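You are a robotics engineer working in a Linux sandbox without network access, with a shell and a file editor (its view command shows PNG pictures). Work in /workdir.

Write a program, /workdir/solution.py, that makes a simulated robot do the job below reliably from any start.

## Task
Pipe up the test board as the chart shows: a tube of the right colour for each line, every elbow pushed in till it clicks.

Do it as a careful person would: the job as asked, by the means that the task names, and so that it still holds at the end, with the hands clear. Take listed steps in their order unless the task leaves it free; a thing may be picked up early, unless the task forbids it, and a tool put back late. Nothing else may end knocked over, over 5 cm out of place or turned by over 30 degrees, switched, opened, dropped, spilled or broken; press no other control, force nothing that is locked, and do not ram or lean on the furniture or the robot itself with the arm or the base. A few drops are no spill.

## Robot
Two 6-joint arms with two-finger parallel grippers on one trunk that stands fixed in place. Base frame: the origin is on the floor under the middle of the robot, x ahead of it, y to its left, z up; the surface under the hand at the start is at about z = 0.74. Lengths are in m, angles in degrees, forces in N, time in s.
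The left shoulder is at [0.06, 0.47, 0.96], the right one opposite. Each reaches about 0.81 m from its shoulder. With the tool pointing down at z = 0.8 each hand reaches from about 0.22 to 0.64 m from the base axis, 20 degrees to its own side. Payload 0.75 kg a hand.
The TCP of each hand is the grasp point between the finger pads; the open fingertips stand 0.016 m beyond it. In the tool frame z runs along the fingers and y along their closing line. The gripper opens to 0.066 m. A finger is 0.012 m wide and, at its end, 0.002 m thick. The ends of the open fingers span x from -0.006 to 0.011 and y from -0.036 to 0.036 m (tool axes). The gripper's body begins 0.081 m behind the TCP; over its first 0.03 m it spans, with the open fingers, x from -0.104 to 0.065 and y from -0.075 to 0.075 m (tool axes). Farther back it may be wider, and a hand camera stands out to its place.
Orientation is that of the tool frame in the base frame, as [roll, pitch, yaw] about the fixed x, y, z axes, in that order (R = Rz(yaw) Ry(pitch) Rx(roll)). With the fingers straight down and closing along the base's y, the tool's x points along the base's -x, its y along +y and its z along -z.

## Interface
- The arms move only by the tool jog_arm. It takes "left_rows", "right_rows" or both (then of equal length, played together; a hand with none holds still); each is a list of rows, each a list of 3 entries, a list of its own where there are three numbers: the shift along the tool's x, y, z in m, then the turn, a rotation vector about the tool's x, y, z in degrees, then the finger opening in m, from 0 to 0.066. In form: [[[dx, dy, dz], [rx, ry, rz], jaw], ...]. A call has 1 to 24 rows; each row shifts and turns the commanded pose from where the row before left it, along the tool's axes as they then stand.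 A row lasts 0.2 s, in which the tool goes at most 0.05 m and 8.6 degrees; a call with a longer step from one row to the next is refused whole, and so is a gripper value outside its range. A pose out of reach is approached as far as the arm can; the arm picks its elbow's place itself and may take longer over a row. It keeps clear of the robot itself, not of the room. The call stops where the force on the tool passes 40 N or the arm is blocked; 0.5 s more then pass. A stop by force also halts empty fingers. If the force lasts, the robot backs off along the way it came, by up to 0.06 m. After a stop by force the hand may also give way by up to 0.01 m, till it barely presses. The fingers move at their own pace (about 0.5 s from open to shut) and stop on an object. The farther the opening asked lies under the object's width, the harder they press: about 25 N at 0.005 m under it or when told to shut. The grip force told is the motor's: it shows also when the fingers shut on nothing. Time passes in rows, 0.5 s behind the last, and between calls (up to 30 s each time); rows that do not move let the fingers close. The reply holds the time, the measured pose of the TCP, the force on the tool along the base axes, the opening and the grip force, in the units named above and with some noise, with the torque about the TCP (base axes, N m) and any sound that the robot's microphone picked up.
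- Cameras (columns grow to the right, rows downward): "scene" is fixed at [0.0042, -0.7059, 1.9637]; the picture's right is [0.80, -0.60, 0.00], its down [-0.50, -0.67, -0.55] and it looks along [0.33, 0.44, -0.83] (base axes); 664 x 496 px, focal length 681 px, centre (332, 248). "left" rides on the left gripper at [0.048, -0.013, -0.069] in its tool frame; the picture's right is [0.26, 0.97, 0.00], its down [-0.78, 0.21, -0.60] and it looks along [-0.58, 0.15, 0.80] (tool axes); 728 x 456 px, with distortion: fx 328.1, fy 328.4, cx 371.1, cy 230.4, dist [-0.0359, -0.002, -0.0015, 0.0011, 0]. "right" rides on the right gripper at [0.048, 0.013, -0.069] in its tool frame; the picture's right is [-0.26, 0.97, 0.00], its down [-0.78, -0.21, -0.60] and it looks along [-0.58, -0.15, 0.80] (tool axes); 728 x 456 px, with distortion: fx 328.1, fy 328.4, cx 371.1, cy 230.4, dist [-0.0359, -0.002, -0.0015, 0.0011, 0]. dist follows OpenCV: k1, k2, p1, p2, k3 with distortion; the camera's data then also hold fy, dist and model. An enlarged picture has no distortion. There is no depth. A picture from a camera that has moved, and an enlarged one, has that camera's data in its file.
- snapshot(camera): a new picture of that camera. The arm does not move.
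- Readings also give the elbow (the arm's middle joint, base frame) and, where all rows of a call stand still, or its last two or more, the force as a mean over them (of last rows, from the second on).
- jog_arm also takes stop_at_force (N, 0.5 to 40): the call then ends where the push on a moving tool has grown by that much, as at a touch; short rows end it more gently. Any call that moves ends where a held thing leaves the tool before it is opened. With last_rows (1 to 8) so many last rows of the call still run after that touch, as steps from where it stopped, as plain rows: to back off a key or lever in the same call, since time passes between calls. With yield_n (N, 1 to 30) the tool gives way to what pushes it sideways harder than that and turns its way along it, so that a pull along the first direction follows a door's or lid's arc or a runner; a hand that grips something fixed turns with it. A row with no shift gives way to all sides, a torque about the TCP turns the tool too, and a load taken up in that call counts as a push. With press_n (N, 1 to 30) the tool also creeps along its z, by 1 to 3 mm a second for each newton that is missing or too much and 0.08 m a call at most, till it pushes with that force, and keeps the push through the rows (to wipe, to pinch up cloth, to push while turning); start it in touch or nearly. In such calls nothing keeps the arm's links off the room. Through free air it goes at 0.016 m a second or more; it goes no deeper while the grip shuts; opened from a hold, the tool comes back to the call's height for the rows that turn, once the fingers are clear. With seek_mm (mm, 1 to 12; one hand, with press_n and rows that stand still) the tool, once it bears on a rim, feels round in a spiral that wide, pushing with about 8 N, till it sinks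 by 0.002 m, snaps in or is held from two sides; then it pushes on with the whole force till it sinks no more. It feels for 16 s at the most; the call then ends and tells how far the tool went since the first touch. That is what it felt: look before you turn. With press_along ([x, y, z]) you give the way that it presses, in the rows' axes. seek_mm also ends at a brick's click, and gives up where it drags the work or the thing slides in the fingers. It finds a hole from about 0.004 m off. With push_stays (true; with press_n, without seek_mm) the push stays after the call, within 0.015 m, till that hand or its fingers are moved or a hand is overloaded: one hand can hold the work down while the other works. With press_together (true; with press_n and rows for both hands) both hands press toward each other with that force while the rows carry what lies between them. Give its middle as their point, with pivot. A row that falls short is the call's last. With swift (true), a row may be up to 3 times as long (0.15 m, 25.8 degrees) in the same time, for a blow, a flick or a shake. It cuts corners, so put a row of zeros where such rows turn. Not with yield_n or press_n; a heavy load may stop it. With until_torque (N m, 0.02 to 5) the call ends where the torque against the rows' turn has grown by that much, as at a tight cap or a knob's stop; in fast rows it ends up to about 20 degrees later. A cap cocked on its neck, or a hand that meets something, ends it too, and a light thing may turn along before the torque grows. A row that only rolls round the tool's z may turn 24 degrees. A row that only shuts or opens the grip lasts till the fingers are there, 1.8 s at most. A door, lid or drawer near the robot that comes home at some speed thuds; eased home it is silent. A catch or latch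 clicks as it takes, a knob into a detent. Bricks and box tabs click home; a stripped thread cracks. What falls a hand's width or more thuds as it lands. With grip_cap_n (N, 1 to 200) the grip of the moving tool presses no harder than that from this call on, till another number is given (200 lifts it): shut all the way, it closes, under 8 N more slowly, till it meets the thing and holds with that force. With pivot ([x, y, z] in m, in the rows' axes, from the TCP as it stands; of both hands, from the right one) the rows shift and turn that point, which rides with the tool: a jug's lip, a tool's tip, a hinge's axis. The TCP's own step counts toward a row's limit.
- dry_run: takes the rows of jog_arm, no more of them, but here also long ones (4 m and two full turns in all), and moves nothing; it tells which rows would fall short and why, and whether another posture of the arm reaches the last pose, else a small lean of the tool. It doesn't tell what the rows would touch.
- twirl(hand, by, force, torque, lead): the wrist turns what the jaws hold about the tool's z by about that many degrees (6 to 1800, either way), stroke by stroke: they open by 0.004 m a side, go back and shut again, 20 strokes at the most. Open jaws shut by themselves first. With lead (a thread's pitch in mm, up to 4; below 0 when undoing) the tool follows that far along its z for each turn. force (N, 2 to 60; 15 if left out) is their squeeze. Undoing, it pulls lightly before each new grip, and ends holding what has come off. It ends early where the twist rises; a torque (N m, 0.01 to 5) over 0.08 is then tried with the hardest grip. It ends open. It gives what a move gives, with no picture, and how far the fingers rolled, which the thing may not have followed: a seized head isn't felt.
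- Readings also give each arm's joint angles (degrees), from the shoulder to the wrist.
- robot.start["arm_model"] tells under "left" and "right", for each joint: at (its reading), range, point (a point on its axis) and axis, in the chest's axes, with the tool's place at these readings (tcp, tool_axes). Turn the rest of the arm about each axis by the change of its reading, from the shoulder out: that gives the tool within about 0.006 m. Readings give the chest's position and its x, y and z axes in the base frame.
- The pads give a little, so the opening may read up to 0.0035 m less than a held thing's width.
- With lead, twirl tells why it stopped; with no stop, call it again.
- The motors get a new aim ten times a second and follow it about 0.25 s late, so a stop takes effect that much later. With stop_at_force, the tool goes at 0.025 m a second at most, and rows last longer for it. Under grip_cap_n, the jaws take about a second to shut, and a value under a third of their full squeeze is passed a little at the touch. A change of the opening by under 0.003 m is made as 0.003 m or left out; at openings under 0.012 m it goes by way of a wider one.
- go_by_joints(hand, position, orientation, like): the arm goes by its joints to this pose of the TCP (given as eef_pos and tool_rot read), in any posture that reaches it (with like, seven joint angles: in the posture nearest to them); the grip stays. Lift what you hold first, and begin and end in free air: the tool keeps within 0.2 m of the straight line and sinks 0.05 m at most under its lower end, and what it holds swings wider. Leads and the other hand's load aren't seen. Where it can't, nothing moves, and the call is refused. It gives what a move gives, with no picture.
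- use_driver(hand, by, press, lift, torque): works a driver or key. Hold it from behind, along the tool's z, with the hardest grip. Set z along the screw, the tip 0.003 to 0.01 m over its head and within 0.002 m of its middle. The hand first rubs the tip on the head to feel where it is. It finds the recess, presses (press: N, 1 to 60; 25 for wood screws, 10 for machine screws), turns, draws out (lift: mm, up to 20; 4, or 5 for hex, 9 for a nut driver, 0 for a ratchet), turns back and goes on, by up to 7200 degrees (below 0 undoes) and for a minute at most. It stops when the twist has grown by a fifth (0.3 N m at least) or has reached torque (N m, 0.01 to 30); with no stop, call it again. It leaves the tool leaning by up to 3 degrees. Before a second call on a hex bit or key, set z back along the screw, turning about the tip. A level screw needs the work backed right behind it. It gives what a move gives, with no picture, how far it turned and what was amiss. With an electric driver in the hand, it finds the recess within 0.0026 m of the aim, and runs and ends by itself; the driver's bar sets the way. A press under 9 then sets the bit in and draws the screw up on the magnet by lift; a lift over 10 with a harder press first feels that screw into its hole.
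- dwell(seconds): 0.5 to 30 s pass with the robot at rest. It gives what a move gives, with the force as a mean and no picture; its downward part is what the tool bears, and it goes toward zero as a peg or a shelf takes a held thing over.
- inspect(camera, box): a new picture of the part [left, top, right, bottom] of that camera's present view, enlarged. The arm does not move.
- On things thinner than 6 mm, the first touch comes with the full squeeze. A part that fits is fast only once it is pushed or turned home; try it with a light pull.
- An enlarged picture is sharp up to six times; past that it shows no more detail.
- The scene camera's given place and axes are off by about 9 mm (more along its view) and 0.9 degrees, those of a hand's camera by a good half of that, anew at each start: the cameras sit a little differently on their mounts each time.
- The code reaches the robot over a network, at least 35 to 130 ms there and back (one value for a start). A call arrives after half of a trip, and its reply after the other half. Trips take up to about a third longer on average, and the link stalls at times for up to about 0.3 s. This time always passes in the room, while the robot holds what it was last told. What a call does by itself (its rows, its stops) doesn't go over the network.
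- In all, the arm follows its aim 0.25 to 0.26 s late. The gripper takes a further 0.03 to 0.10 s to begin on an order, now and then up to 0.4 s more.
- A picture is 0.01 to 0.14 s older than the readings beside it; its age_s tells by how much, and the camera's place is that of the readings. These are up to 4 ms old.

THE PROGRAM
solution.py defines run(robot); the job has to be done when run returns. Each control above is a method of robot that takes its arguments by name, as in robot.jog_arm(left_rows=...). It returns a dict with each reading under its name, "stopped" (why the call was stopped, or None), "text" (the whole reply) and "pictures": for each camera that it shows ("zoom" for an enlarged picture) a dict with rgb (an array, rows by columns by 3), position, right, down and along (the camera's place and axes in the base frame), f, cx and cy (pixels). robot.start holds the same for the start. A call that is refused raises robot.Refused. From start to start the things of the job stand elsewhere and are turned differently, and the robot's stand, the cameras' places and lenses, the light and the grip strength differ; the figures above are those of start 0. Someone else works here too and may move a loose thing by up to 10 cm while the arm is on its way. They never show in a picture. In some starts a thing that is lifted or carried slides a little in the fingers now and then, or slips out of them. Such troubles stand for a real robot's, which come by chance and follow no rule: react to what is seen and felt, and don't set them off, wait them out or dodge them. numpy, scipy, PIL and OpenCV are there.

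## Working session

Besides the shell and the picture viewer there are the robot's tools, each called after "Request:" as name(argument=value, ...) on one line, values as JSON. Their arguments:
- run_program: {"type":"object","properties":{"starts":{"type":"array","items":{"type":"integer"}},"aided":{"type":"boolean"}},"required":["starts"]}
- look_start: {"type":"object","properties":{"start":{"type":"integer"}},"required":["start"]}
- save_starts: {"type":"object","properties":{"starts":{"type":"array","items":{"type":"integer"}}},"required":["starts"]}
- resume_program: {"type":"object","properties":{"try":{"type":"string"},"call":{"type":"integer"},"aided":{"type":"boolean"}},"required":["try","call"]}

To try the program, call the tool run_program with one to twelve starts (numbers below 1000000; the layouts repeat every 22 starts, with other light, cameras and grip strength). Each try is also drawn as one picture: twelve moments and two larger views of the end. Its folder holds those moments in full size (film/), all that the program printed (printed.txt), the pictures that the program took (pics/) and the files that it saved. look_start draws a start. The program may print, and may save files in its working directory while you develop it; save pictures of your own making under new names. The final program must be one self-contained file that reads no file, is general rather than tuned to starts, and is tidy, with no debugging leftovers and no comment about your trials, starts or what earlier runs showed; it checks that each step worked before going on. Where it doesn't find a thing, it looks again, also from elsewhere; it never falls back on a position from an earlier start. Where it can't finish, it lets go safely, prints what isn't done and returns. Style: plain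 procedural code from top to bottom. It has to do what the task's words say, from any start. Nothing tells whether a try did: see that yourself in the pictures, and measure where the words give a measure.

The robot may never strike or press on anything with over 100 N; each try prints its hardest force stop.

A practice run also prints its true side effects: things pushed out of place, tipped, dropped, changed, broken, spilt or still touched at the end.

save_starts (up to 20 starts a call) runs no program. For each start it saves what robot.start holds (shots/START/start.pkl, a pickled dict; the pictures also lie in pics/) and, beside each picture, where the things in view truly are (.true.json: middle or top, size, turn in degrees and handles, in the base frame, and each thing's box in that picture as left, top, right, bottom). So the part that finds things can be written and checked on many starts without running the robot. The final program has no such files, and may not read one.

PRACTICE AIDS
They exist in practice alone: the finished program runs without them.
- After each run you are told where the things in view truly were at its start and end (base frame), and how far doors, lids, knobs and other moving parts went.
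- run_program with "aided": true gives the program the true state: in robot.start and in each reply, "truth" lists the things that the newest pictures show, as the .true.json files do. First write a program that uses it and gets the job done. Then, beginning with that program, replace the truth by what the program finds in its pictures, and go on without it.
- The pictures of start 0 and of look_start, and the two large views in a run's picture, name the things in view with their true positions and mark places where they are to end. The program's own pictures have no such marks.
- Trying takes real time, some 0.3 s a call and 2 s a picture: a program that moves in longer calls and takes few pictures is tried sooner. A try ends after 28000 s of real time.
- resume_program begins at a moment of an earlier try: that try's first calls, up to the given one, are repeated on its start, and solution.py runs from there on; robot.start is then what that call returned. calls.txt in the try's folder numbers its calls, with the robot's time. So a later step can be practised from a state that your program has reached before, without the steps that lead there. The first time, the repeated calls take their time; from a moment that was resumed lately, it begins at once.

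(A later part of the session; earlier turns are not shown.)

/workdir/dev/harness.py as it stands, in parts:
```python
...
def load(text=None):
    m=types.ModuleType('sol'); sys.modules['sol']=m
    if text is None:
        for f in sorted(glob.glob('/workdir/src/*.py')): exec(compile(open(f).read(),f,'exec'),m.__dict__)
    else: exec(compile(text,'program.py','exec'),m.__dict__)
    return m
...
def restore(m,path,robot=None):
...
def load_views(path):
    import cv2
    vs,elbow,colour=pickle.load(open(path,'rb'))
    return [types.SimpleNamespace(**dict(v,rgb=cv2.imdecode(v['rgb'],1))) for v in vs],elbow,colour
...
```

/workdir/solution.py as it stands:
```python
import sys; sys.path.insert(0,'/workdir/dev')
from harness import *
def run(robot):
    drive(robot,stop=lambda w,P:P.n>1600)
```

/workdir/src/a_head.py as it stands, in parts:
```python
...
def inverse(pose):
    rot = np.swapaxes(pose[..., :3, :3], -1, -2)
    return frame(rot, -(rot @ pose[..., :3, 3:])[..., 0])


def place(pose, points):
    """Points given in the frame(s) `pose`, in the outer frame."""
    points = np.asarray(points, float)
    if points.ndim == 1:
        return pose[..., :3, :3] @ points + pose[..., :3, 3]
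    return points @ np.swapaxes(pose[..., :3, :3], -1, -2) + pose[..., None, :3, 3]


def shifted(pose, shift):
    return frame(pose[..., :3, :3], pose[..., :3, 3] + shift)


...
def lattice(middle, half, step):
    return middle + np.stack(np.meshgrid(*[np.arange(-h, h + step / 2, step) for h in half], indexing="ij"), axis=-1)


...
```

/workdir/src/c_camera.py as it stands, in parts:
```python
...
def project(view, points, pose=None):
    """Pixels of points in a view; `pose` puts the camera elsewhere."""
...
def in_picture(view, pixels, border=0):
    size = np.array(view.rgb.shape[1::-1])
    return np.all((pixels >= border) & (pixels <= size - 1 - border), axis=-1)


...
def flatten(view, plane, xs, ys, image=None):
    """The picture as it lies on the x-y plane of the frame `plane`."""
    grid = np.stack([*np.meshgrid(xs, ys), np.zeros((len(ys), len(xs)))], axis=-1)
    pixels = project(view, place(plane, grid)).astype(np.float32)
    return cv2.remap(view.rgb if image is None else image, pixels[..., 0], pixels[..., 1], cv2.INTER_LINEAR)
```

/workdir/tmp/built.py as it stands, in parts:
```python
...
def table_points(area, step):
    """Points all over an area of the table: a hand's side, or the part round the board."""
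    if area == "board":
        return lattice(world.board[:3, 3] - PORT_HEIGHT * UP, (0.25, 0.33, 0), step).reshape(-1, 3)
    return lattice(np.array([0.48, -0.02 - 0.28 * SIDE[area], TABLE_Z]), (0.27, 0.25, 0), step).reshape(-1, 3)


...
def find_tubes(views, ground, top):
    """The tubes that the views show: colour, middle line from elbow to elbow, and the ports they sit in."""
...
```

```bash
cd /workdir; sed -n 286,314p src/g_take.py; cat src/c_camera.py src/f_table.py
```

```text
    glide(taker, elbow @ grasp, stride=0.008)
    settle(taker, elbow @ grasp, 0.0013, 3)
    note("settled", misfit(tool(taker), elbow @ grasp)[0])
    expected = squared_up(kind, inverse(tool(taker)) @ elbow)
    set_jaw(taker, 0)
    note("opening", opening(taker))
    if not -0.0028 < opening(taker) - WIDTH[kind] < 0.0012:
        let_go(taker)
        raise Setback("the fingers missed the elbow")
    hold(taker, kind, expected)


def take_standing(hand, elbow, tube):
    """Take an elbow that stands in a hole by its body, given points on its tube."""
    grasps, jaw = body_grasps(np.array([-50, -40, -30, -20, -10, 10, 20, 30, 40, 50]) * DEG), WIDTH["body"] + 0.014
    grasps = np.concatenate([grasps, grasps @ frame(turn(2, np.pi))])
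    poses = elbow @ grasps
    q, costs = posture_cost(hand, poses)
    costs += (posture_cost(hand, backed_off(poses, 0.05))[1] + 300 * np.maximum(0, 0.008 - room_gaps(arm_balls(hand, q, jaw)))
              + (np.arange(20) >= 10) + 2 * np.abs(grasps[:, 0, 2] - 0.4) + restlessness(20))
    if len(tube):
        costs += 300 * np.maximum(0, 0.003 - ball_gaps(hand_at(hand, poses, jaw), (tube, np.zeros(len(tube)))))
    set_jaw(hand, jaw)
    choice = go_to_first(best_postures({hand: backed_off(poses, 0.05)}, costs), "the standing elbow")
    close_on(hand, elbow, grasps[choice], "body")


def free_end(holder, hangs):
    """The middle and the reach of the space in which a free end of the held tube must be."""

# ---------------------------------------------------------------- pictures

def nominal_mount(hand):
    side = SIDE[hand]
    right = unit(np.array([-0.2558 * side, 0.9667, 0.0]))
    along = unit(np.array([-0.5769, -0.1527 * side, 0.8024]))
    return frame(np.column_stack([right, np.cross(along, right), along]),
                 [0.0478, 0.01265 * side, -0.06935])


def given_pose(picture):
    u, _, v = np.linalg.svd(np.column_stack([picture["right"], picture["down"], picture["along"]]))
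    return frame(u @ v, picture["position"])


def camera_at(hand, q):
    return forward(hand, q) @ world.mount[hand]


def make_view(hand, picture):
    given = shifted(given_pose(picture), -world.camera_bias[hand])
    world.read[hand] = joints_for_reading(hand, world.read[hand], given @ inverse(nominal_mount(hand)))
    fingers = [[part[:FINGER_BALLS] for part in arm_balls(side, joints(side))] for side in HANDS]
    return Record(hand=hand, rgb=picture["rgb"], read=world.read[hand], pose=camera_at(hand, joints(hand)),
                  fingers=[np.concatenate(parts) for parts in zip(*fingers)],
                  focal=np.array([picture["f"], picture.get("fy", picture["f"])]),
                  centre=np.array([picture["cx"], picture["cy"]]), dist=picture.get("dist"))


def project(view, points, pose=None):
    """Pixels of points in a view; `pose` puts the camera elsewhere."""
    local = place(inverse(view.pose if pose is None else pose), points)
    xy = local[..., :2] / np.maximum(local[..., 2:], 1e-3)
    if view.dist is not None:
        k1, k2, p1, p2, k3 = view.dist
        x, y = xy[..., 0], xy[..., 1]
        r = np.minimum(x * x + y * y, 3)
        gain = 1 + r * (k1 + r * (k2 + r * k3))
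        xy = np.stack([x * gain + 2 * p1 * x * y + p2 * (r + 2 * x * x),
                       y * gain + p1 * (r + 2 * y * y) + 2 * p2 * x * y], axis=-1)
    return xy * view.focal + view.centre


def rays(view, pixels):
    xy = (np.asarray(pixels, float).reshape(-1, 2) - view.centre) / view.focal
    if view.dist is not None and len(xy):
        xy = cv2.undistortPoints(xy[:, None], np.eye(3), np.asarray(view.dist, float))[:, 0]
    return unit(np.column_stack([xy, np.ones(len(xy))]) @ view.pose[:3, :3].T)


def in_picture(view, pixels, border=0):
    size = np.array(view.rgb.shape[1::-1])
    return np.all((pixels >= border) & (pixels <= size - 1 - border), axis=-1)


def is_hidden(eyes, points, balls):
    """Whether balls stand between each eye and each point."""
    sights, middles = (np.float32(spots - eyes[..., None, :]) for spots in (points, balls[0]))
    ahead = unit(sights) @ np.swapaxes(middles, -1, -2)
    along = np.clip(ahead, 0, length(sights)[..., None])
    return np.any((middles ** 2).sum(-1)[..., None, :] + along * (along - 2 * ahead) < (balls[1] + 0.0012) ** 2, axis=-1)


def come_to_rest():
    """Pictures are older than their readings, so let the last move die away before taking one."""
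    if not world.still:
        time.sleep(0.5)
        world.still = True


def snapshot(hand):
    come_to_rest()
    return make_view(hand, listen(world.robot.snapshot(camera=hand))["pictures"][hand])


def close_up(hand, point, radius):
    """An enlarged picture of what lies within `radius` of a point; None if it is out of view."""
    lens, camera = world.lens[hand], camera_at(hand, joints(hand))
    depth = place(inverse(camera), point)[2]
    size = np.array(lens.rgb.shape[1::-1])
    middle = project(lens, point, camera)
    if depth < 0.02 or not in_picture(lens, middle, 2):
        return None
    half = size * np.clip(radius * lens.focal[0] / depth / size[1], 1 / 12, 1 / 2)
    middle = np.clip(middle, half, size - half)
    box = np.concatenate([middle - half, middle + half]).round().astype(int).tolist()
    come_to_rest()
    return make_view(hand, listen(world.robot.inspect(camera=hand, box=box))["pictures"]["zoom"])


def flatten(view, plane, xs, ys, image=None):
    """The picture as it lies on the x-y plane of the frame `plane`."""
    grid = np.stack([*np.meshgrid(xs, ys), np.zeros((len(ys), len(xs)))], axis=-1)
    pixels = project(view, place(plane, grid)).astype(np.float32)
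    return cv2.remap(view.rgb if image is None else image, pixels[..., 0], pixels[..., 1], cv2.INTER_LINEAR)



# ---------------------------------------------------------------- finding the tubes on the table

def table_points(area, step):
    """Points all over an area of the table: a hand's side, or the part round the board."""
    if area == "board":
        return lattice(world.board[:3, 3] - PORT_HEIGHT * UP, (0.25, 0.33, 0), step).reshape(-1, 3)
    return lattice(np.array([0.48, -0.02 - 0.28 * SIDE[area], TABLE_Z]), (0.27, 0.25, 0), step).reshape(-1, 3)


def unhidden(view):
    """The pixels of a hand's picture that its own open fingers leave free."""
    mask = np.ones(view.rgb.shape[:2], np.uint8)
    balls = hand_balls(view.hand, JAW_OPEN)[:FINGER_BALLS]
    middles = place(view.pose @ inverse(world.mount[view.hand]), balls[:, :3])
    for pixel, radius in zip(project(view, middles), (balls[:, 3] + 0.003) / pixel_size(view, middles)):
        cv2.circle(mask, pixel.astype(int).tolist(), int(radius), 0, -1)
    return mask


def look_over(hand, points, count, distance=0.34, facing=UP):
    """Pictures that between them show each point of a surface from several directions."""
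    draw, lens = world.dice.uniform, world.lens[hand]
    aims = points[world.dice.integers(len(points), size=2000)]
    poses = aim_camera(hand, aims, distance * draw(0.9, 1.15, 2000), draw(0, 55 + 50 * (1 - facing[2]), 2000) * DEG,
                       outward(hand, points.mean(axis=0)) + draw(-90, 90, 2000) * DEG, draw(-np.pi, np.pi, 2000), 0.4)
    q, margin = solve_joints(hand, poses)
    q = q[(margin > 8 * DEG) & (poses[:, 2, 3] > 0.92)][:500]
    q = q[gaps_at({hand: q}) > 0.03]
    cameras = camera_at(hand, q)
    pixels, sights = project(lens, points, cameras), points - cameras[:, None, :3, 3]
    worth = (in_picture(lens, pixels, 8) * sample(unhidden(lens), pixels)
             * np.clip(2 + 5 * (-unit(sights) @ facing - 0.9), 0, 1) * np.clip(3.5 - 2 * length(sights) / distance, 0, 1))
    seen, novelty, chosen = np.zeros(len(points)), np.ones(worth.shape), []
    for _ in range(count):
        n = np.argmax((worth * novelty) @ 0.55 ** seen)
        seen += worth[n] * novelty[n]
        novelty = np.minimum(novelty, 1 - worth[n] * np.maximum(0, 1 - angle_between(sights, sights[n]) / (25 * DEG)))
        chosen.append(q[n])
    views = []
    set_jaw(hand, JAW_OPEN)
    while chosen:
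        if go({hand: chosen.pop(int(np.argmin(length(np.array(chosen) - joints(hand)))))}):
            views.append(snapshot(hand))
    return views


def evidence(views, maps, points, prior=0.7):
    """The mean, over the views that show each point, of what their maps hold there."""
    total, count = 0, 0
    for view, image in zip(views, maps):
        pixels = project(view, points)
        values = sample(image, pixels) * in_picture(view, pixels)[..., None]
        total, count = total + values[..., 1:], count + values[..., :1]
    return total / (count + prior), count[..., 0]


def stack_maps(view, layers):
    """Maps for `evidence`: where the picture counts, and the layers there."""
    return np.float32(np.dstack([np.ones(view.rgb.shape[:2])] + layers) * unhidden(view)[..., None])


def colour_maps(views, colour):
    """For each view, how much each pixel looks like the middle of a tube, and of an elbow."""
    maps = []
    for view in views:
        pixels = np.dstack(np.meshgrid(*[np.linspace(0, size - 1, 16) for size in view.rgb.shape[1::-1]]))
        sights = rays(view, pixels)
        scale = (view.pose[2, 3] - TABLE_Z) / np.maximum(-sights[:, 2], 0.3) * (sights @ view.pose[:3, 2]) / view.focal[0]
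        strength = colour_strength(view, colour)
        strength -= np.maximum(cv2.morphologyEx(strength, cv2.MORPH_OPEN, np.ones((41, 41))), -0.1)
        depth = depth_in(stands_out(strength, 0.3)) * cv2.resize(scale.reshape(16, 16), view.rgb.shape[1::-1])
        maps.append(stack_maps(view, [cv2.GaussianBlur(np.clip((depth + 0.003) / 0.005, 0, 1), (0, 0), 0.7),
                                      np.clip((depth - 0.0028) / 0.003, 0, 1) * (depth < 0.012)]))
        if colour == "blue":
            valve = cv2.convexHull(np.int32(project(view, place(world.board, BLUE_VALVE)).clip(-9999, 9999)))
            cv2.fillConvexPoly(maps[-1], valve, (0.3, 0.27, 0))
    return maps


def find_elbows(views, maps, ground, top):
    """Middles of the coloured lumps that the views show over the points `ground`, up to a height."""
    ground = ground[room_distance(ground + (top - 0.015) * UP) > 0.003]
    near = np.any([evidence(views, maps, ground + z * UP)[0][..., 1] > 0.15 for z in np.arange(0.008, top, 0.012)], axis=0)
    points = (ground[near][:, None] + lattice((top / 2 + 0.002) * UP, (0.001, 0.001, top / 2 - 0.002), 0.002).reshape(-1, 3)).reshape(-1, 3)
    elbows, maps = [], [image.copy() for image in maps]
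    while len(points):
        score = evidence(views, maps, points)[0][:, 1]
        if score.max() < 0.3:
            break
        gaps = length(points - points[score.argmax()])
        elbows.append(np.average(points, axis=0, weights=(gaps < 0.01) * np.maximum(score - 0.6 * score.max(), 0)))
        for view, image in zip(views, maps):
            cv2.circle(image, project(view, elbows[-1]).astype(int).tolist(),
                       int(0.016 / max(pixel_size(view, elbows[-1]), 1e-4)), (0.5, 0, 0), -1)
        points = points[score > 0.25]
    return np.array(elbows).reshape(-1, 3)


STEP, STUB = 0.005, 0.02


def first_in_cell(states, size):
    """Which of the states are the first in their cell of a grid."""
    return np.sort(np.unique(np.floor(states / size) @ 331.0 ** np.arange(states.shape[1]), return_index=True)[1])


def trace(views, maps, start, ends):
    """For each of `ends`, the best line of the tube's colour to it from `start`, with its score."""
    heads = unit(lattice(0, (4, 4, 4), 1).reshape(-1, 3) + 0.01)
    lines, scores = (start + STUB * heads)[:, None], np.zeros(len(heads))
    bends = np.array([[0, 0]] + [[bend * np.cos(a), bend * np.sin(a)] for bend, count in ((0.16, 6), (0.4, 8), (0.8, 8), (1.5, 8))
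                                 for a in np.arange(count) * 2 * np.pi / count])
    best = [(-np.inf, None)] * len(ends)
    for count in range(1, 50):
        aside = unit(np.cross(heads, UP + 0.001))
        onward = unit(heads[:, None] + bends @ np.stack([aside, np.cross(aside, heads)], axis=1))
        points = lines[:, -1:] + STEP * onward
        again = (length(points[:, :, None] - lines[:, None, :-3]) < 0.004).any(axis=2)
        total = (scores[:, None] + evidence(views, maps, points)[0] @ [1, -0.5] - 0.7 - 0.3 * length(bends) ** 1.3 - 0.7 * again
                 - 300 * np.maximum(0, TABLE_Z - points[..., 2])).ravel()
        order, states = np.argsort(-total), np.concatenate([points, 0.005 * onward], axis=2).reshape(-1, 6)
        order = order[first_in_cell(states[order], 0.0028)]
        leaders = first_in_cell(states[order], 0.008)[:90]
        order = order[np.union1d(leaders, np.arange(min(50, len(order))))]
        lines = np.concatenate([lines[order // len(bends)], points.reshape(-1, 1, 3)[order]], axis=1)
        heads, scores = onward.reshape(-1, 3)[order], total[order]
        for n, end in enumerate(ends):
            arrived = (scores - 300 * np.maximum(0, length(lines[:, -1] + STUB * heads - end) - 0.007)
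                       - 120 * np.abs(STUB + count * STEP + length(lines[:, -1] - end) - TUBE_LENGTH))
            if arrived.max() > best[n][0]:
                best[n] = arrived.max(), np.vstack([start, lines[arrived.argmax()], end])
    return best


def find_tubes(views, ground, top):
    """The tubes that the views show: colour, middle line from elbow to elbow, and the ports they sit in."""
    tubes = []
    for colour in COLOURS:
        maps = colour_maps(views, colour)
        lines = [set(line.ports) for line in world.lines if line.colour == colour]
        ends = [(elbow, set()) for elbow in find_elbows(views, maps, ground, top)]
        for port in sorted(world.filled & set().union(*lines)):
            ends = [end for end in ends if end[1] or length(end[0] - seat_of(port)) > 0.015]
            if length(ground - seat_of(port)).min() < top:
                ends.append((seat_of(port) - BULK[2] * UP, {port}))
        found, points = [], np.array([point for point, _ in ends])
        for a, (start, first) in enumerate(ends):
            for b, (score, line) in enumerate(trace(views, maps, start, points)):
                ports = first | ends[b][1]
                fits = not ports or any(ports == line_ports & world.filled for line_ports in lines)
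                if a != b and fits and score > -14 - 6 * len(ports) and (len(ports) == 2 or not first):
                    found.append((score + 100 * (len(ports) == 2), a, b, Record(colour=colour, line=line, score=score, ports=ports)))
        used, taken = set(), np.zeros((1, 3))
        for _, a, b, tube in sorted(found, key=lambda entry: -entry[0]):
            if not used & {a, b} and np.mean(length(tube.line[:, None] - taken).min(axis=1) < 0.005) < 0.4:
                used, taken = used | {a, b}, np.vstack([taken, tube.line])
                tubes.append(tube)
    return tubes
```

```bash
cd /workdir; cat dev/harness.py dev/full.sh dev/multi.sh dev/build.py; ls runs 2>/dev/null | tail -5; ls
```

```text
"""Dev helpers: load the parts into one module, log calls, keep checkpoints."""
import glob, pickle, sys, time, types, traceback, os, copy
import numpy as np
np.set_printoptions(precision=4,suppress=True,linewidth=200)
def source(): return ''.join(open(f).read() for f in sorted(glob.glob('/workdir/src/*.py')))
def load(text=None):
    m=types.ModuleType('sol'); sys.modules['sol']=m
    if text is None:
        for f in sorted(glob.glob('/workdir/src/*.py')): exec(compile(open(f).read(),f,'exec'),m.__dict__)
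    else: exec(compile(text,'program.py','exec'),m.__dict__)
    return m
class Proxy:
    def __init__(s,robot,base=0):
        s.robot=robot; s.start=robot.start; s.Refused=robot.Refused; s.n=base; s.f=open('log.txt','w',buffering=1); s.last=None; s.t=0; s.trace=(); s.stop=lambda:False; s.rec=open('rec.pkl','wb'); s.steps=0
    def say(s,*a): print(f'[{s.n} {s.t:.0f}s]',*a,file=s.f)
    def __getattr__(s,name):
        def call(**kw):
            r=getattr(s.robot,name)(**kw); s.n+=1; s.last=r; s.t=r.get('t',s.t)
            extra={k:v for k,v in r.items() if k not in('text','pictures','truth','t','taken') and v is not None and not k.startswith(('left_','right_','chest')) and 'allow a turn' not in k and 'times; it has' not in k and 'stops so far' not in k}
            if extra: s.say('   reply:',extra)
            if name=='jog_arm':
                m=sys.modules['sol']; pickle.dump(dict(n=s.n,kw=kw,r={k:v for k,v in r.items() if k not in('pictures','truth','text')},cmd=dict(m.world.command)),s.rec); s.rec.flush()
            if s.trace and name not in('snapshot','inspect'):
                m=sys.modules['sol']
                for h in s.trace: s.say('  ',name,h,'pos',np.array(r[h+'_eef_pos']),'cmd',m.forward(h,m.world.command[h])[:3,3],'F',r[h+'_ft_force'],'M',r[h+'_moment'],'op',r[h+'_opening'],r[h+'_grasp_force'])
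            return r
        return call
def save(m,name):
    w={k:v for k,v in m.world.__dict__.items() if k!='robot'}; w['calls']=m.world.robot.n
    pickle.dump(w,open(name,'wb'))
def restore(m,path,robot=None):
    w=pickle.load(open(path,'rb')); m.world.__dict__.update(dict(dice=np.random.default_rng(0),grip={'left':None,'right':None},anchor=None)); m.world.__dict__.update(dict(heard=set(),strayed=False,missed=[],entered=False,steps=0,line=None)); m.world.__dict__.update(w)
    W=m.world; W.__dict__.setdefault('adrift',set()); W.__dict__.setdefault('still',False); W.__dict__.setdefault('stubborn',set())
    if isinstance(W.chart,tuple): W.chart,W.chart_box=W.chart[0],W.chart[1:]
    if hasattr(W,'tubes'):
        W.tubes.setdefault('board',[])
        for t in sum(W.tubes.values(),[]): t.__dict__.setdefault('ports',set())
    for l in getattr(W,'lines',[]): l.__dict__.setdefault('put_down',0)
    for g in W.grip.values():
        if g and not hasattr(g,'spent'): g.spent,g.way=(0.042,m.unit(g.outlet-g.stub)) if g.kind=='tube' else (0,g.elbow[:3,0])
    if robot is not None: m.world.robot=Proxy(robot,w['calls']); return m.world.robot
def drive(robot,cp=None,stop=None,after=None):
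    """Run the parts from the start or from a checkpoint; the program text is kept in the try's folder."""
    open('program.py','w').write(source()); m=load(); t0=time.time()
    P=restore(m,cp,robot) if cp else Proxy(robot)
    if 100<=start_number()<200:
        K=['drop','dropa','half','down','halfa','long','downa']; k=2*start_number()%7; inject(m,K[k:]+K[:k])
    if stop: P.stop=lambda:stop(m.world,P)
    try:
        if cp: m.take_readings(robot.start); (after or (lambda m:m.work()))(m)
        else: m.run(P)
    except Exception as e:
        P.say(traceback.format_exc()); print('ended by',repr(e)[:200])
    save(m,'end.pkl'); print("filled",len(m.world.filled),'mishaps',m.world.mishaps,'calls',P.n,'real',round(time.time()-t0))
def load_views(path):
    import cv2
    vs,elbow,colour=pickle.load(open(path,'rb'))
    return [types.SimpleNamespace(**dict(v,rgb=cv2.imdecode(v['rgb'],1))) for v in vs],elbow,colour
def auto(robot):
    """the newest checkpoint that goes with the moment resumed"""
    import re
    s=robot.start; best=None
    for d in sorted(glob.glob('/workdir/runs/*_start'+os.getcwd().split('_start')[-1].split('_')[0]))[::-1]:
        for f in glob.glob(d+'/cp*.pkl'):
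            w=pickle.load(open(f,'rb'))
            gap=sum(np.abs(np.array(w['reply'][h+'_eef_pos'])-s[h+'_eef_pos']).sum() for h in('left','right'))+0.001*abs(w['reply']['t']-s['t'])
            if best is None or gap<best[0]-1e-9: best=gap,f
        if best and best[0]<0.003: break
    print('from',best); return best[1]
def start_number(): return int(os.getcwd().split('_start')[-1].split('_')[0].split('/')[0])
def inject(m,kinds):
    """dev only: one made-up fault for each tube, in turn"""
    w=m.world; step0,press0=m.next_step,m.press; S=dict(done=set())
    def kind():
        n=len(w.filled)//2
        return None if n in S['done'] else kinds[n%len(kinds)]
    def mark(): w.robot.say('FAULT',kind()); S['done'].add(len(w.filled)//2)
    def slip(h): m.set_jaw(h,0.03); m.pause(1.0); m.set_jaw(h,0)
    def next_step():
        H=m.holders(); k=kind(); one=len(H)==1 and w.grip[H[0]].kind!='tube'
        if k=='drop' and one and w.anchor is None or k=='dropa' and one and w.anchor is not None and w.grip[H[0]].kind=='body': mark(); slip(H[0])
        if k=='down' and len(H)==2 or k=='downa' and one and w.anchor is not None: mark(); w.mishaps=6
        if k=='long' and len(H)==1 and not one: mark(); w.mishaps=2
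        return step0()
    def press(hand,port,offset,force):
        press0(hand,port,offset,force)
        if force[2]==-12 and 'snap' not in w.heard and (kind()=='half' or kind()=='halfa' and w.anchor is not None):
            mark(); m.set_jaw(hand,0.026); m.glide(hand,m.shifted(m.tool(hand),0.04*m.UP)); m.set_jaw(hand,0); m.check_grips()
    m.next_step,m.press=next_step,press
#!/bin/bash
cat > /workdir/solution.py <<EOT
import sys; sys.path.insert(0,'/workdir/dev')
from harness import *
def run(robot):
    drive(robot,stop=lambda w,P:${1:-False})
EOT
#!/bin/bash
# multi.sh: solution.py that goes on from the checkpoint whose state matches robot.start (see harness.auto)
cat > /workdir/solution.py <<EOT
import sys; sys.path.insert(0,'/workdir/dev')
from harness import *
def run(robot):
    drive(robot,auto(robot),stop=lambda w,P:${1:-False})
EOT
"""build the self-contained program from the parts"""
import glob,re,ast,sys
text=''.join(open(f).read() for f in sorted(glob.glob('/workdir/src/*.py')) if 'y_note' not in f)
text=''.join(l for l in text.splitlines(True) if not re.match(r'\s+(note\(|checkpoint\(\))',l))
text=re.sub(r'\n{4,}','\n\n\n',text); text=re.sub(r'([^\n])\n\n# ----',r'\1\n\n\n# ----',text)
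tree=ast.parse(text)
import builtins
top={n.name for n in tree.body if isinstance(n,(ast.FunctionDef,ast.ClassDef))}|{t.id for n in tree.body if isinstance(n,ast.Assign) for x in n.targets for t in ast.walk(x) if isinstance(t,ast.Name)}
top|={(a.asname or a.name) for n in tree.body if isinstance(n,(ast.Import,ast.ImportFrom)) for a in n.names}
used={n.id for n in ast.walk(tree) if isinstance(n,ast.Name) and isinstance(n.ctx,ast.Load)}
print('unused:',top-used-{'run'})
for f in tree.body:
    if isinstance(f,ast.FunctionDef):
        st={n.id for n in ast.walk(f) if isinstance(n,ast.Name) and isinstance(n.ctx,ast.Store)}|{a.arg for n in ast.walk(f) if isinstance(n,ast.arguments) for a in n.args+[x for x in (n.kwarg,n.vararg) if x]}|{n.name for n in ast.walk(f) if isinstance(n,(ast.FunctionDef,ast.ExceptHandler)) and n is not f and n.name}
        ld={n.id for n in ast.walk(f) if isinstance(n,ast.Name) and isinstance(n.ctx,ast.Load)}
        if ld-st-top-set(dir(builtins)): print(f.name,'unknown',ld-st-top-set(dir(builtins)))
        if st-ld-{'_'}: print(f.name,'unused local',st-ld-{'_'})
        if st&top: print(f.name,'shadows',st&top)
open(sys.argv[1] if len(sys.argv)>1 else '/workdir/solution.py','w').write(text); print(len(text.splitlines()),'lines, longest',max(map(len,text.splitlines())))
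037_start29
037_start37
037_start38
037_start39
037_start40
dev
pics
runs
sheet.py
shots
solution.py
src
start0
tmp
```

```bash
cd /workdir; python3 dev/short.py 037 | cut -c1-1500; cat dev/near.py dev/ctx.py dev/zooms.py sheet.py
```

```text
037_start23 / r:g[DOWN,B]l@125 +x2 / r:y[OUT,X]l@268 +x2 / l:b[P,2]l@437 +x2 / l:b[IN,1]l@628 +x2 / l:r[A,UP]r@828 NOCLICKx3@950 +x2 / l:y[AUX,C]r@1173 +x2 / r:b[3,G]l@1348 slip@1484 missEx2@1525 + !!SystemError: dev stop@
037_start24 / l:y[OUT,X]l@144 +x2 / r:b[2,P]r@322 +x2 / r:g[B,DOWN]r@527 +x2 / l:r[A,UP]r@702 NOCLICKx2@830 slip@969 FORCEx2@1063 NOCLICKx2@1086 FORCE@1249 + / l:r[A,UP]r@1369 + / l:b[IN,1]l@1488 + !!SystemError: dev stop@
037_start25 / r:y[OUT,X]l@125 moved@168 +x2 / r:g[B,DOWN]r@289 +x2 / l:b[2,P]r@465 +x2 / l:r[A,UP]r@626 + slip@752 / l:r[A,UP]r@785 + / r:b[IN,1]l@942 missE@1047 NOCLICK@1146 +x2 / l:y[AUX,C]r@1260 missT@1271 / l:y[AUX,C]r@1304 missT@1315 / l:y[AUX,C]r@1349 missT@1361 / l:y[AUX,C]r@1395 missT@1406 / l:y[AUX,C]r@1439 missT@1449 / l:y[AUX,C]r@1484 missT@1494 / l:y[AUX,C]r@1529 !!SystemError: dev stop@
037_start26 / r:y[OUT,X]l@124 +x2 / r:b[2,P]r@263 +x2 / r:g[B,DOWN]r@434 +x2 / l:r[A,UP]r@604 left@682 slip@684 FORCE@780 slip@782 FORCEx6@787 slip@804 / l:y[AUX,C]r@840 notakex2@894 +x2 / r:r[A,UP]r@1142 FORCE@1157 / l:r[A,UP]r@1193 FORCE@1211 / l:r[A,UP]rx2@1243 +x2 / l:b[IN,1]l@1517 !!SystemError: dev stop@
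037_start28 / r:y[OUT,X]l@124 +x2 / r:g[B,DOWN]r@309 +x2 / l:b[2,P]r@478 +x2 / l:r[A,UP]r@667 +x2 / r:b[IN,1]l@819 + reachx6@963 / l:b[3,G]r@1028 missT@1040 / r:y[AUX,C]r@1074 FORCE@1089 / r:b[3,G]r@1123 missT@1135 / r:b[3,G]r@1169 missT@1180 / r:b[3,G]r@1215 missT@1227 / l:b[3,G]r@1261 missT@1272 / l:b[3,G]r@1307 FORCE@1322 / l:b[3,G]r@1357 missT@1369 / r:b[IN,1]l@1404 FORCE@1415 / l:b[IN,1]l@1450 reachx6@1539 / l:b[IN,1]l@1600 !!SystemError: dev stop@
037_start29 / r:y[OUT,X]lx2@126 FORCE@262 +x2 / r:b[2,P]r@354 +x2 / r:g[B,DOWN]r@512 +x2 / l:r[A,UP]r@684 +x2 / l:b[IN,1]l@840 +x2 / l:b[3,G]r@1017 +x2 / l:y[AUX,C]r@1203 +x2
037_start37 / l:y[OUT,X]l@140 +x2 / l:r[A,UP]r@294 +x2 / l:b[2,P]r@422 +x2 / r:b[IN,1]l@619 +x2 / l:b[3,G]r@803 missE@944 NOCLICKx3@1043 +x2 / r:y[AUX,C]rx2@1263 +x2 / r:g[B,DOWN]r@1473 NOCLICK@1601 !!SystemError: dev stop@
037_start38 / r:y[OUT,X]l@125 +x2 / r:g[B,DOWN]r@332 +x2 / r:b[2,P]r@514 NOCLICKx3@637 FORCEx2@734 reach@776 / l:b[IN,1]lx2@813 FORCE@967 +x2 / l:b[3,G]r@1084 FORCE@1102 / r:b[3,G]r@1135 the tube is no longe@1141 / l:b[3,G]r@1175 FORCE@1192 / r:b[3,G]r@1226 the tube is no longe@1232 / l:r[A,UP]r@1285 +x2 / l:b[3,G]r@1415 +x2 / l:y[AUX,C]r@1598 !!SystemError: dev stop@
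037_start39 / r:y[OUT,X]l@125 + badgripx3@242 notake@254 badgripx2@258 / r:y[OUT,X]l@304 notakex6@328 / r:y[AUX,C]r@460 LOST@486 / r:y[OUT,X]l@520 notakex2@544 LOST@585 notakex3@598 / r:y[OUT,X]l@663 notake@688 + / r:g[DOWN,B]l@827 +x2 / r:b[P,2]l@977 +x2 / l:r[A,UP]r@1123 +x2 / l:b[IN,1]l@1324 +x2 / l:b[3,G]l@1474 + !!SystemError: dev stop@
037_start40 / l:y[OUT,X]l@143 +x2 / l:b[2,P]r@305 moved@352 notake@426 left@459 slip@461 / r:b[2,P]r@495 the tube is no longe@501 / r:b[2,P]r@534 the tube is no longe@540 / r:b[2,P]r@592 +x2 / r:g[B,DOWN]r@806 FORCE@921 +x2 / r:y[AUX,C]r@994 +x2 / l:b[IN,1]l@1164 +x2 / l:b[3,G]r@1328 the elbow does not hx2@1431 !!SystemError: dev stop@
037_start114 / r:y[OUT,X]l@123 + #halfa@252 slip@257 / l:y[OUT,X]lx2@291 + / l:y[AUX,C]r@451 #long@463 moved@554 +x2 / r:b[2,P]r@720 FORCE@763 + #downa@844 / l:b[2,P]r@882 notakex5@931 LOST@1094 / l:b[2,P]r@1132 notake@1168 LOST@1240 notakex3@1266 + / r:g[B,DOWN]r@1475 #drop@1511 slip@1516 / r:g[B,DOWN]r@1549 !!SystemError: dev stop@
037_start115 / l:r[A,UP]r@144 / l:y[OUT,X]l@186 + #downa@294 / r:y[OUT,X]l@333 + / l:r[A,UP]rx2@430 #drop@520 slip@525 / l:b[2,P]r@578 +x2 / r:b[IN,1]l@755 + #dropa@871 slip@876 / l:b[IN,1]l@911 + / r:y[AUX,C]r@1050 + #half@1204 slip@1209 / r:y[AUX,C]rx2@1243 + / r:g[B,DOWN]r@1432 #down@1539 / l:b[3,G]r@1570 !!SystemError: dev stop@
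"""near.py RUN KIND start@call ...: print the overlay files of that kind just before the calls"""
import sys,glob
for a in sys.argv[3:]:
    s,n=a.split('@'); fs=[f for f in sorted(glob.glob(f'/workdir/runs/{sys.argv[1]}_start{s}/n*_{sys.argv[2]}.jpg')) if int(f.split('/n')[-1][:4])<=int(n)]
    print(fs[-1])
"""ctx.py RUN start@call ... [-n lines]: the log lines before a call"""
import sys,re
N=8; args=sys.argv[2:]
if '-n' in args: i=args.index('-n'); N=int(args[i+1]); args=args[:i]
for a in args:
    s,n=a.split('@'); L=[]
    for l in open(f'/workdir/runs/{sys.argv[1]}_start{s}/log.txt'):
        m=re.match(r'\[(\d+) \d+s\] +(\S+) ?(.*)',l)
        if m and int(m[1])<=int(n) and m[2] not in('swing','ring') and not (m[2]=='reply:' and 'stopped' in m[3]):
            t=re.sub(r'-?\d+\.\d+',lambda x:'%.3g'%float(x[0]) if abs(float(x[0]))<1 else '%.1f'%float(x[0]),m[3]); t=re.sub(r' +',' ',t).replace('[ ','[').replace(' ]',']')
            L.append(f'{m[1]} {m[2]} {t}'[:118])
    if L and ' == ' in L[-1]: L.pop()
    print('---',a); print('\n'.join(L[-N:]))
"""zooms.py RUN start@call ...: the two newest refit views, whole, with the elbow drawn"""
import sys; from harness import *; import cv2
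m=load(); ims=[]
for a in sys.argv[2:]:
    s,n=a.split('@'); f=[f for f in sorted(glob.glob(f'/workdir/runs/{sys.argv[1]}_start{s}/v*_refit.pkl')) if int(f.split('/v')[-1][:4])<=int(n)][-1]
    vs,elbow,colour=load_views(f)
    for v in (vs+vs)[:2]:
        im=v.rgb.copy()
        for p in m.project(v,m.place(elbow,np.array([[0,0,0.03],[0,0,0.044]]))): cv2.circle(im,p.astype(int).tolist(),4,(255,0,255),-1)
        cv2.putText(im,a+v.hand[0],(5,30),0,1.1,(255,0,255),2); ims.append(cv2.resize(im,(437,274),interpolation=cv2.INTER_AREA))
while len(ims)%4: ims.append(ims[0]*0)
cv2.imwrite('/workdir/tmp/a.png',np.vstack([np.hstack(ims[i:i+4]) for i in range(0,len(ims),4)])[...,::-1])
import sys, cv2, numpy as np
def sheet(paths, out, cols=3, scale=1.0, labels=None):
    ims=[cv2.imread(p) if isinstance(p,str) else p for p in paths]
    h=max(i.shape[0] for i in ims); w=max(i.shape[1] for i in ims)
    rows=(len(ims)+cols-1)//cols
    S=np.zeros((rows*h,cols*w,3),np.uint8)
    for k,i in enumerate(ims):
        i=i.copy()
        cv2.putText(i,str(labels[k] if labels else k),(5,22),0,0.7,(255,0,255),2)
        S[k//cols*h:k//cols*h+i.shape[0],k%cols*w:k%cols*w+i.shape[1]]=i
    if scale!=1: S=cv2.resize(S,None,fx=scale,fy=scale,interpolation=cv2.INTER_AREA)
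    cv2.imwrite(out,S)
if __name__=='__main__':
    sheet(sys.argv[4:],sys.argv[1],int(sys.argv[2]),float(sys.argv[3]),[p.split('/')[-1][:-4] for p in sys.argv[4:]])
```

```bash
cd /workdir; python3 dev/ctx.py 037 25@1271 25@1315 28@1040 28@1089 28@1135 28@1322 26@1157 26@1211 38@1102 38@1141 -n 6; python3 sheet.py tmp/a.png 4 0.6 $(python3 dev/near.py 037 offset 25@1271 25@1315 25@1361 28@1040 28@1089 28@1135 28@1180 28@1322 26@1157 26@1211 38@1102 38@1141)
```

```text
--- 25@1271
1227 == step {'left': None, 'right': None} 10
1260 tubes board red:2** yellow:-8** yellow:-0 green:-10** blue:-3** blue:-9**
1260 next left namespace(colour='yellow', put_down=0, ports=['AUX', 'C'], inserter='right') 6.4 0
1266 offset 0.0005 0.0018
1268 down [-0.001 0.0008 -0.0002] True 6.4
1271 SETBACK the fingers missed the tube
--- 25@1315
1271 == step {'left': None, 'right': None} 10
1304 tubes board red:2** yellow:-9** yellow:-6 green:-10** blue:-2** blue:-8**
1304 next left namespace(colour='yellow', put_down=0, ports=['AUX', 'C'], inserter='right') 4.6 0
1310 offset 0.0005 0.0016
1312 down [-0.0015 0.0005 -0.0001] True 4.6
1315 SETBACK the fingers missed the tube
--- 28@1040
993 == step {'left': None, 'right': None} anchor 9
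1028 tubes board red:3** yellow:-7** yellow:1 green:-0** blue:-2** blue:-2 blue:-10*
1028 next left namespace(colour='blue', put_down=0, ports=['3', 'G'], inserter='right') 3.0 3
1035 offset -0.008 0.002
1037 down [-0.0014 -0.0001 0.] False 3.0
1040 SETBACK the fingers missed the tube
--- 28@1089
1040 == step {'left': None, 'right': None} 9
1074 tubes board red:3** yellow:-7** yellow:-1 yellow:-11 green:-1** blue:-3** blue:-7
1074 next right namespace(colour='yellow', put_down=0, ports=['AUX', 'C'], inserter='right') 4.8 1
1079 offset 0.0015 0.0018
1081 down [-0.0019 0.0016 -0.0021] False 4.8
1089 SETBACK stopped in row 11 (right hand): the force on the tool passed its limit at 40 N (the readings are from aft
--- 28@1135
1089 == step {'left': None, 'right': None} 9
1123 tubes board red:1** yellow:-6** yellow:-1 green:-1** blue:-6** blue:2 blue:-9*
1123 next right namespace(colour='blue', put_down=0, ports=['3', 'G'], inserter='right') 18.6 5
1128 offset -0.0045 0.002
1132 down [0.0032 -0.0103 -0.008] True 18.6
1135 SETBACK the fingers missed the tube
--- 28@1322
1272 == step {'left': None, 'right': None} 9
1307 tubes board red:1** yellow:-4** yellow:-0 green:-0** blue:-3** blue:2 blue:-12
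1307 next left namespace(colour='blue', put_down=0, ports=['3', 'G'], inserter='right') 2.6 2
1312 offset -0.0055 0.0019
1314 down [-0.0005 -0.0004 0.0008] False 2.6
1322 SETBACK stopped in row 4 (left hand): the force on the tool passed its limit at 40 N (the readings are from after
--- 26@1157
1108 == step {'left': None, 'right': None} 8
1142 tubes board red:0 yellow:3** yellow:-18** green:-0** blue:-1** blue:5 blue:1
1142 next right namespace(colour='red', put_down=2, ports=['A', 'UP'], inserter='right') 1.4 1
1147 offset 0 0.0016
1149 down [-0.0004 -0.0007 -0.0004] False 1.4
1157 SETBACK stopped in row 14 (right hand): the force on the tool passed its limit at 40 N (the readings are from aft
--- 26@1211
1157 == step {'left': None, 'right': None} 8
1193 tubes board red:-0 yellow:2** green:-3** blue:-4** blue:5 blue:4
1193 next left namespace(colour='red', put_down=2, ports=['A', 'UP'], inserter='right') 0.981 2
1200 offset 0 0.0018
1202 down [0.0013 0.0011 -0.0012] False 0.981
1211 SETBACK stopped in row 8 (left hand): the force on the tool passed its limit at 40 N (the readings are from after
--- 38@1102
1050 == step {'left': None, 'right': None} 6
1084 tubes board yellow:2** yellow:3 green:-2** green:-11 blue:1** blue:3 blue:1 blue:-10 blue:-11
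1084 next left namespace(colour='blue', put_down=0, ports=['3', 'G'], inserter='right') 3.5 2
1091 offset -0.002 0.002
1094 down [-0.0007 -0.001 0.0011] False 3.5
1102 SETBACK stopped in row 4 (left hand): the force on the tool passed its limit at 40 N (the readings are from after
--- 38@1141
1102 SETBACK stopped in row 4 (left hand): the force on the tool passed its limit at 40 N (the readings are from after
1102 == step {'left': None, 'right': None} 6
1135 tubes board yellow:2** yellow:4 green:-3** blue:-6** blue:2 blue:1 blue:-5 blue:-11
1135 next right namespace(colour='blue', put_down=0, ports=['3', 'G'], inserter='right') 4.3 4
1140 offset -0.008 -0.005
1141 SETBACK the tube is no longer where it was
```

View /workdir/tmp/a.png

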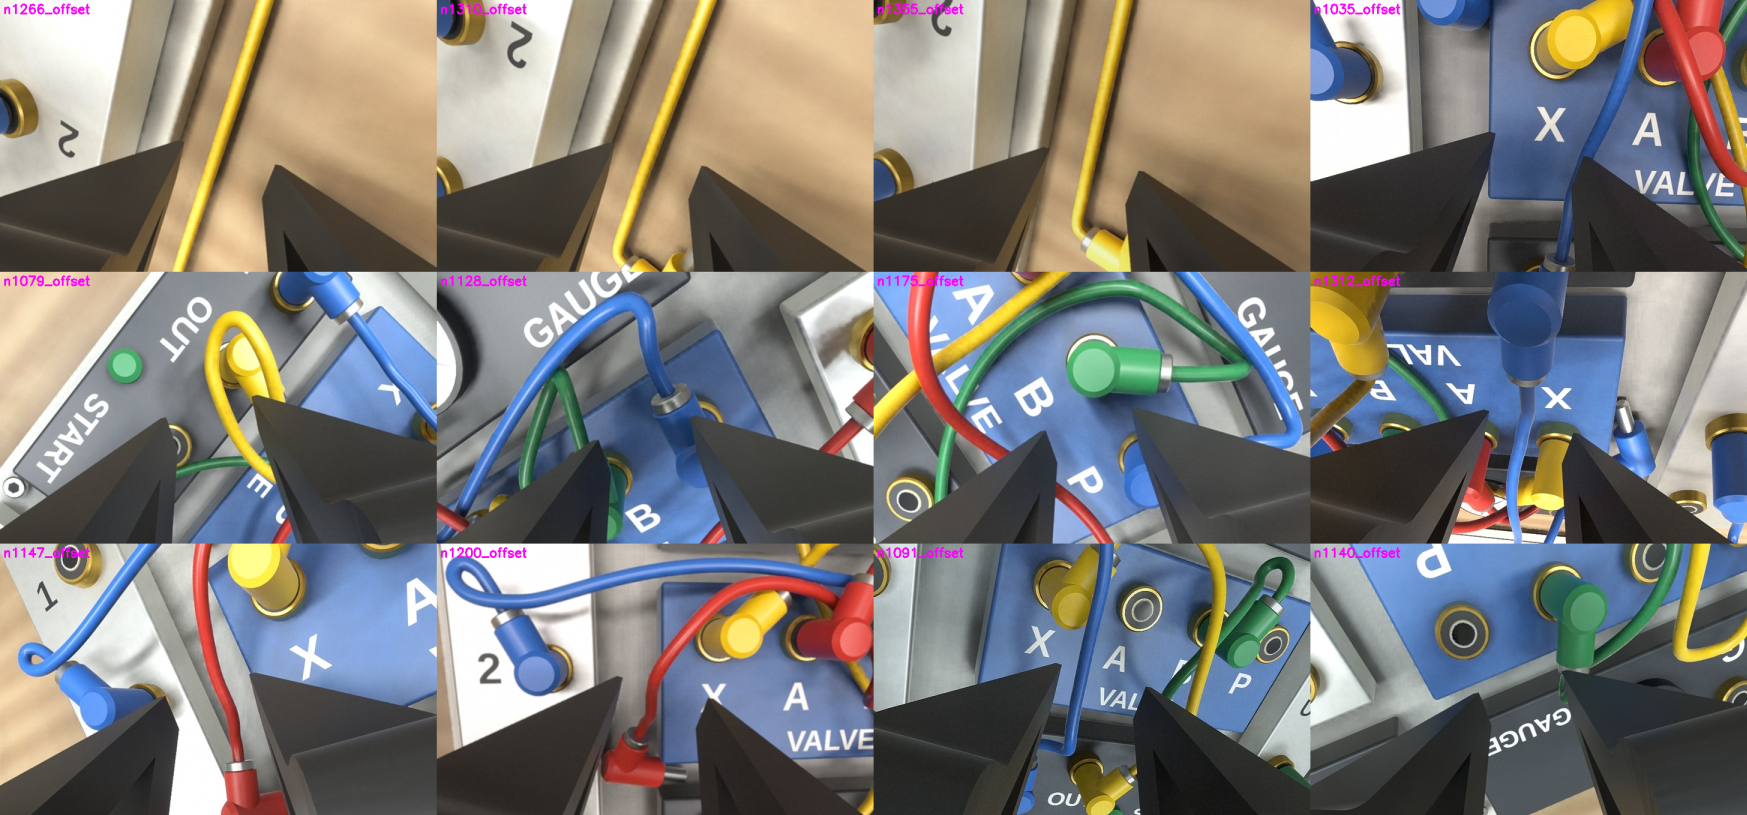

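```bash
cd /workdir; ls runs/037_start25 | grep -v '^[nv][0-9]\|^cp' ; ls runs/037_start25/film; cat > tmp/t.py <<'E'
import sys; from harness import *; import cv2
m=load(); ims=[]
for a in sys.argv[1:]:
    s,n=a.split('@'); f=[f for f in sorted(glob.glob(f'/workdir/runs/037_start{s}/v*_tubes.pkl')) if int(f.split('/v')[-1][:4])<=int(n)][-1]
    cp=[c for c in sorted(glob.glob(f'/workdir/runs/037_start{s}/cp*.pkl')) if int(c[-8:-4])<=int(n)][-1]
    restore(m,cp); vs,filled,_=load_views(f); W=m.world; W.filled=filled
    tubes=m.find_tubes(vs,m.table_points('board',0.004),0.064)
    plane=m.shifted(W.board,-0.02*m.UP); xs=np.arange(-0.27,0.27,0.0007); ys=np.arange(0.19,-0.19,-0.0007)
    best=max(vs,key=lambda v:m.in_picture(v,m.project(v,m.place(plane,m.lattice(0,(0.2,0.15,0),0.02).reshape(-1,3)))).mean()-0.5*v.pose[2,2])
    im=m.flatten(best,plane,xs,ys).copy()
    for t in tubes:
        e=best.pose[:3,3]; p=t.line; q=e+(p-e)*((plane[2,3]-e[2])/(p[:,2]-e[2]))[:,None]; q=m.place(m.inverse(plane),q)
        px=np.int32(np.column_stack([(q[:,0]+0.27)/0.0007,(0.19-q[:,1])/0.0007]))
        if len(t.ports)<2:
            cv2.polylines(im,[px],False,(255,0,255),1); cv2.putText(im,f'{t.colour[0]}{t.score:.0f}{"*"*len(t.ports)}',px[0].tolist(),0,0.6,(255,255,255),2)
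    cv2.putText(im,a,(5,25),0,0.8,(255,0,255),2); ims.append(im)
while len(ims)%2: ims.append(ims[0]*0)
cv2.imwrite('/workdir/tmp/a.png',np.vstack([np.hstack(ims[i:i+2]) for i in range(0,len(ims),2)])[...,::-1])
E
cp tmp/t.py dev/boards.py; T=560 dev/py tmp/t.py 25@1262 28@1030 26@1145 38@1086
```

```text
calls.txt
end.pkl
film
film.png
log.txt
pics
printed.txt
program.py
rec.pkl
solution.py
00_0s.png
01_89s.png
02_152s.png
03_312s.png
04_485s.png
05_828s.png
06_1021s.png
07_1399s.png
08_1723s.png
09_2357s.png
10_2755s.png
11_3093s.png
```

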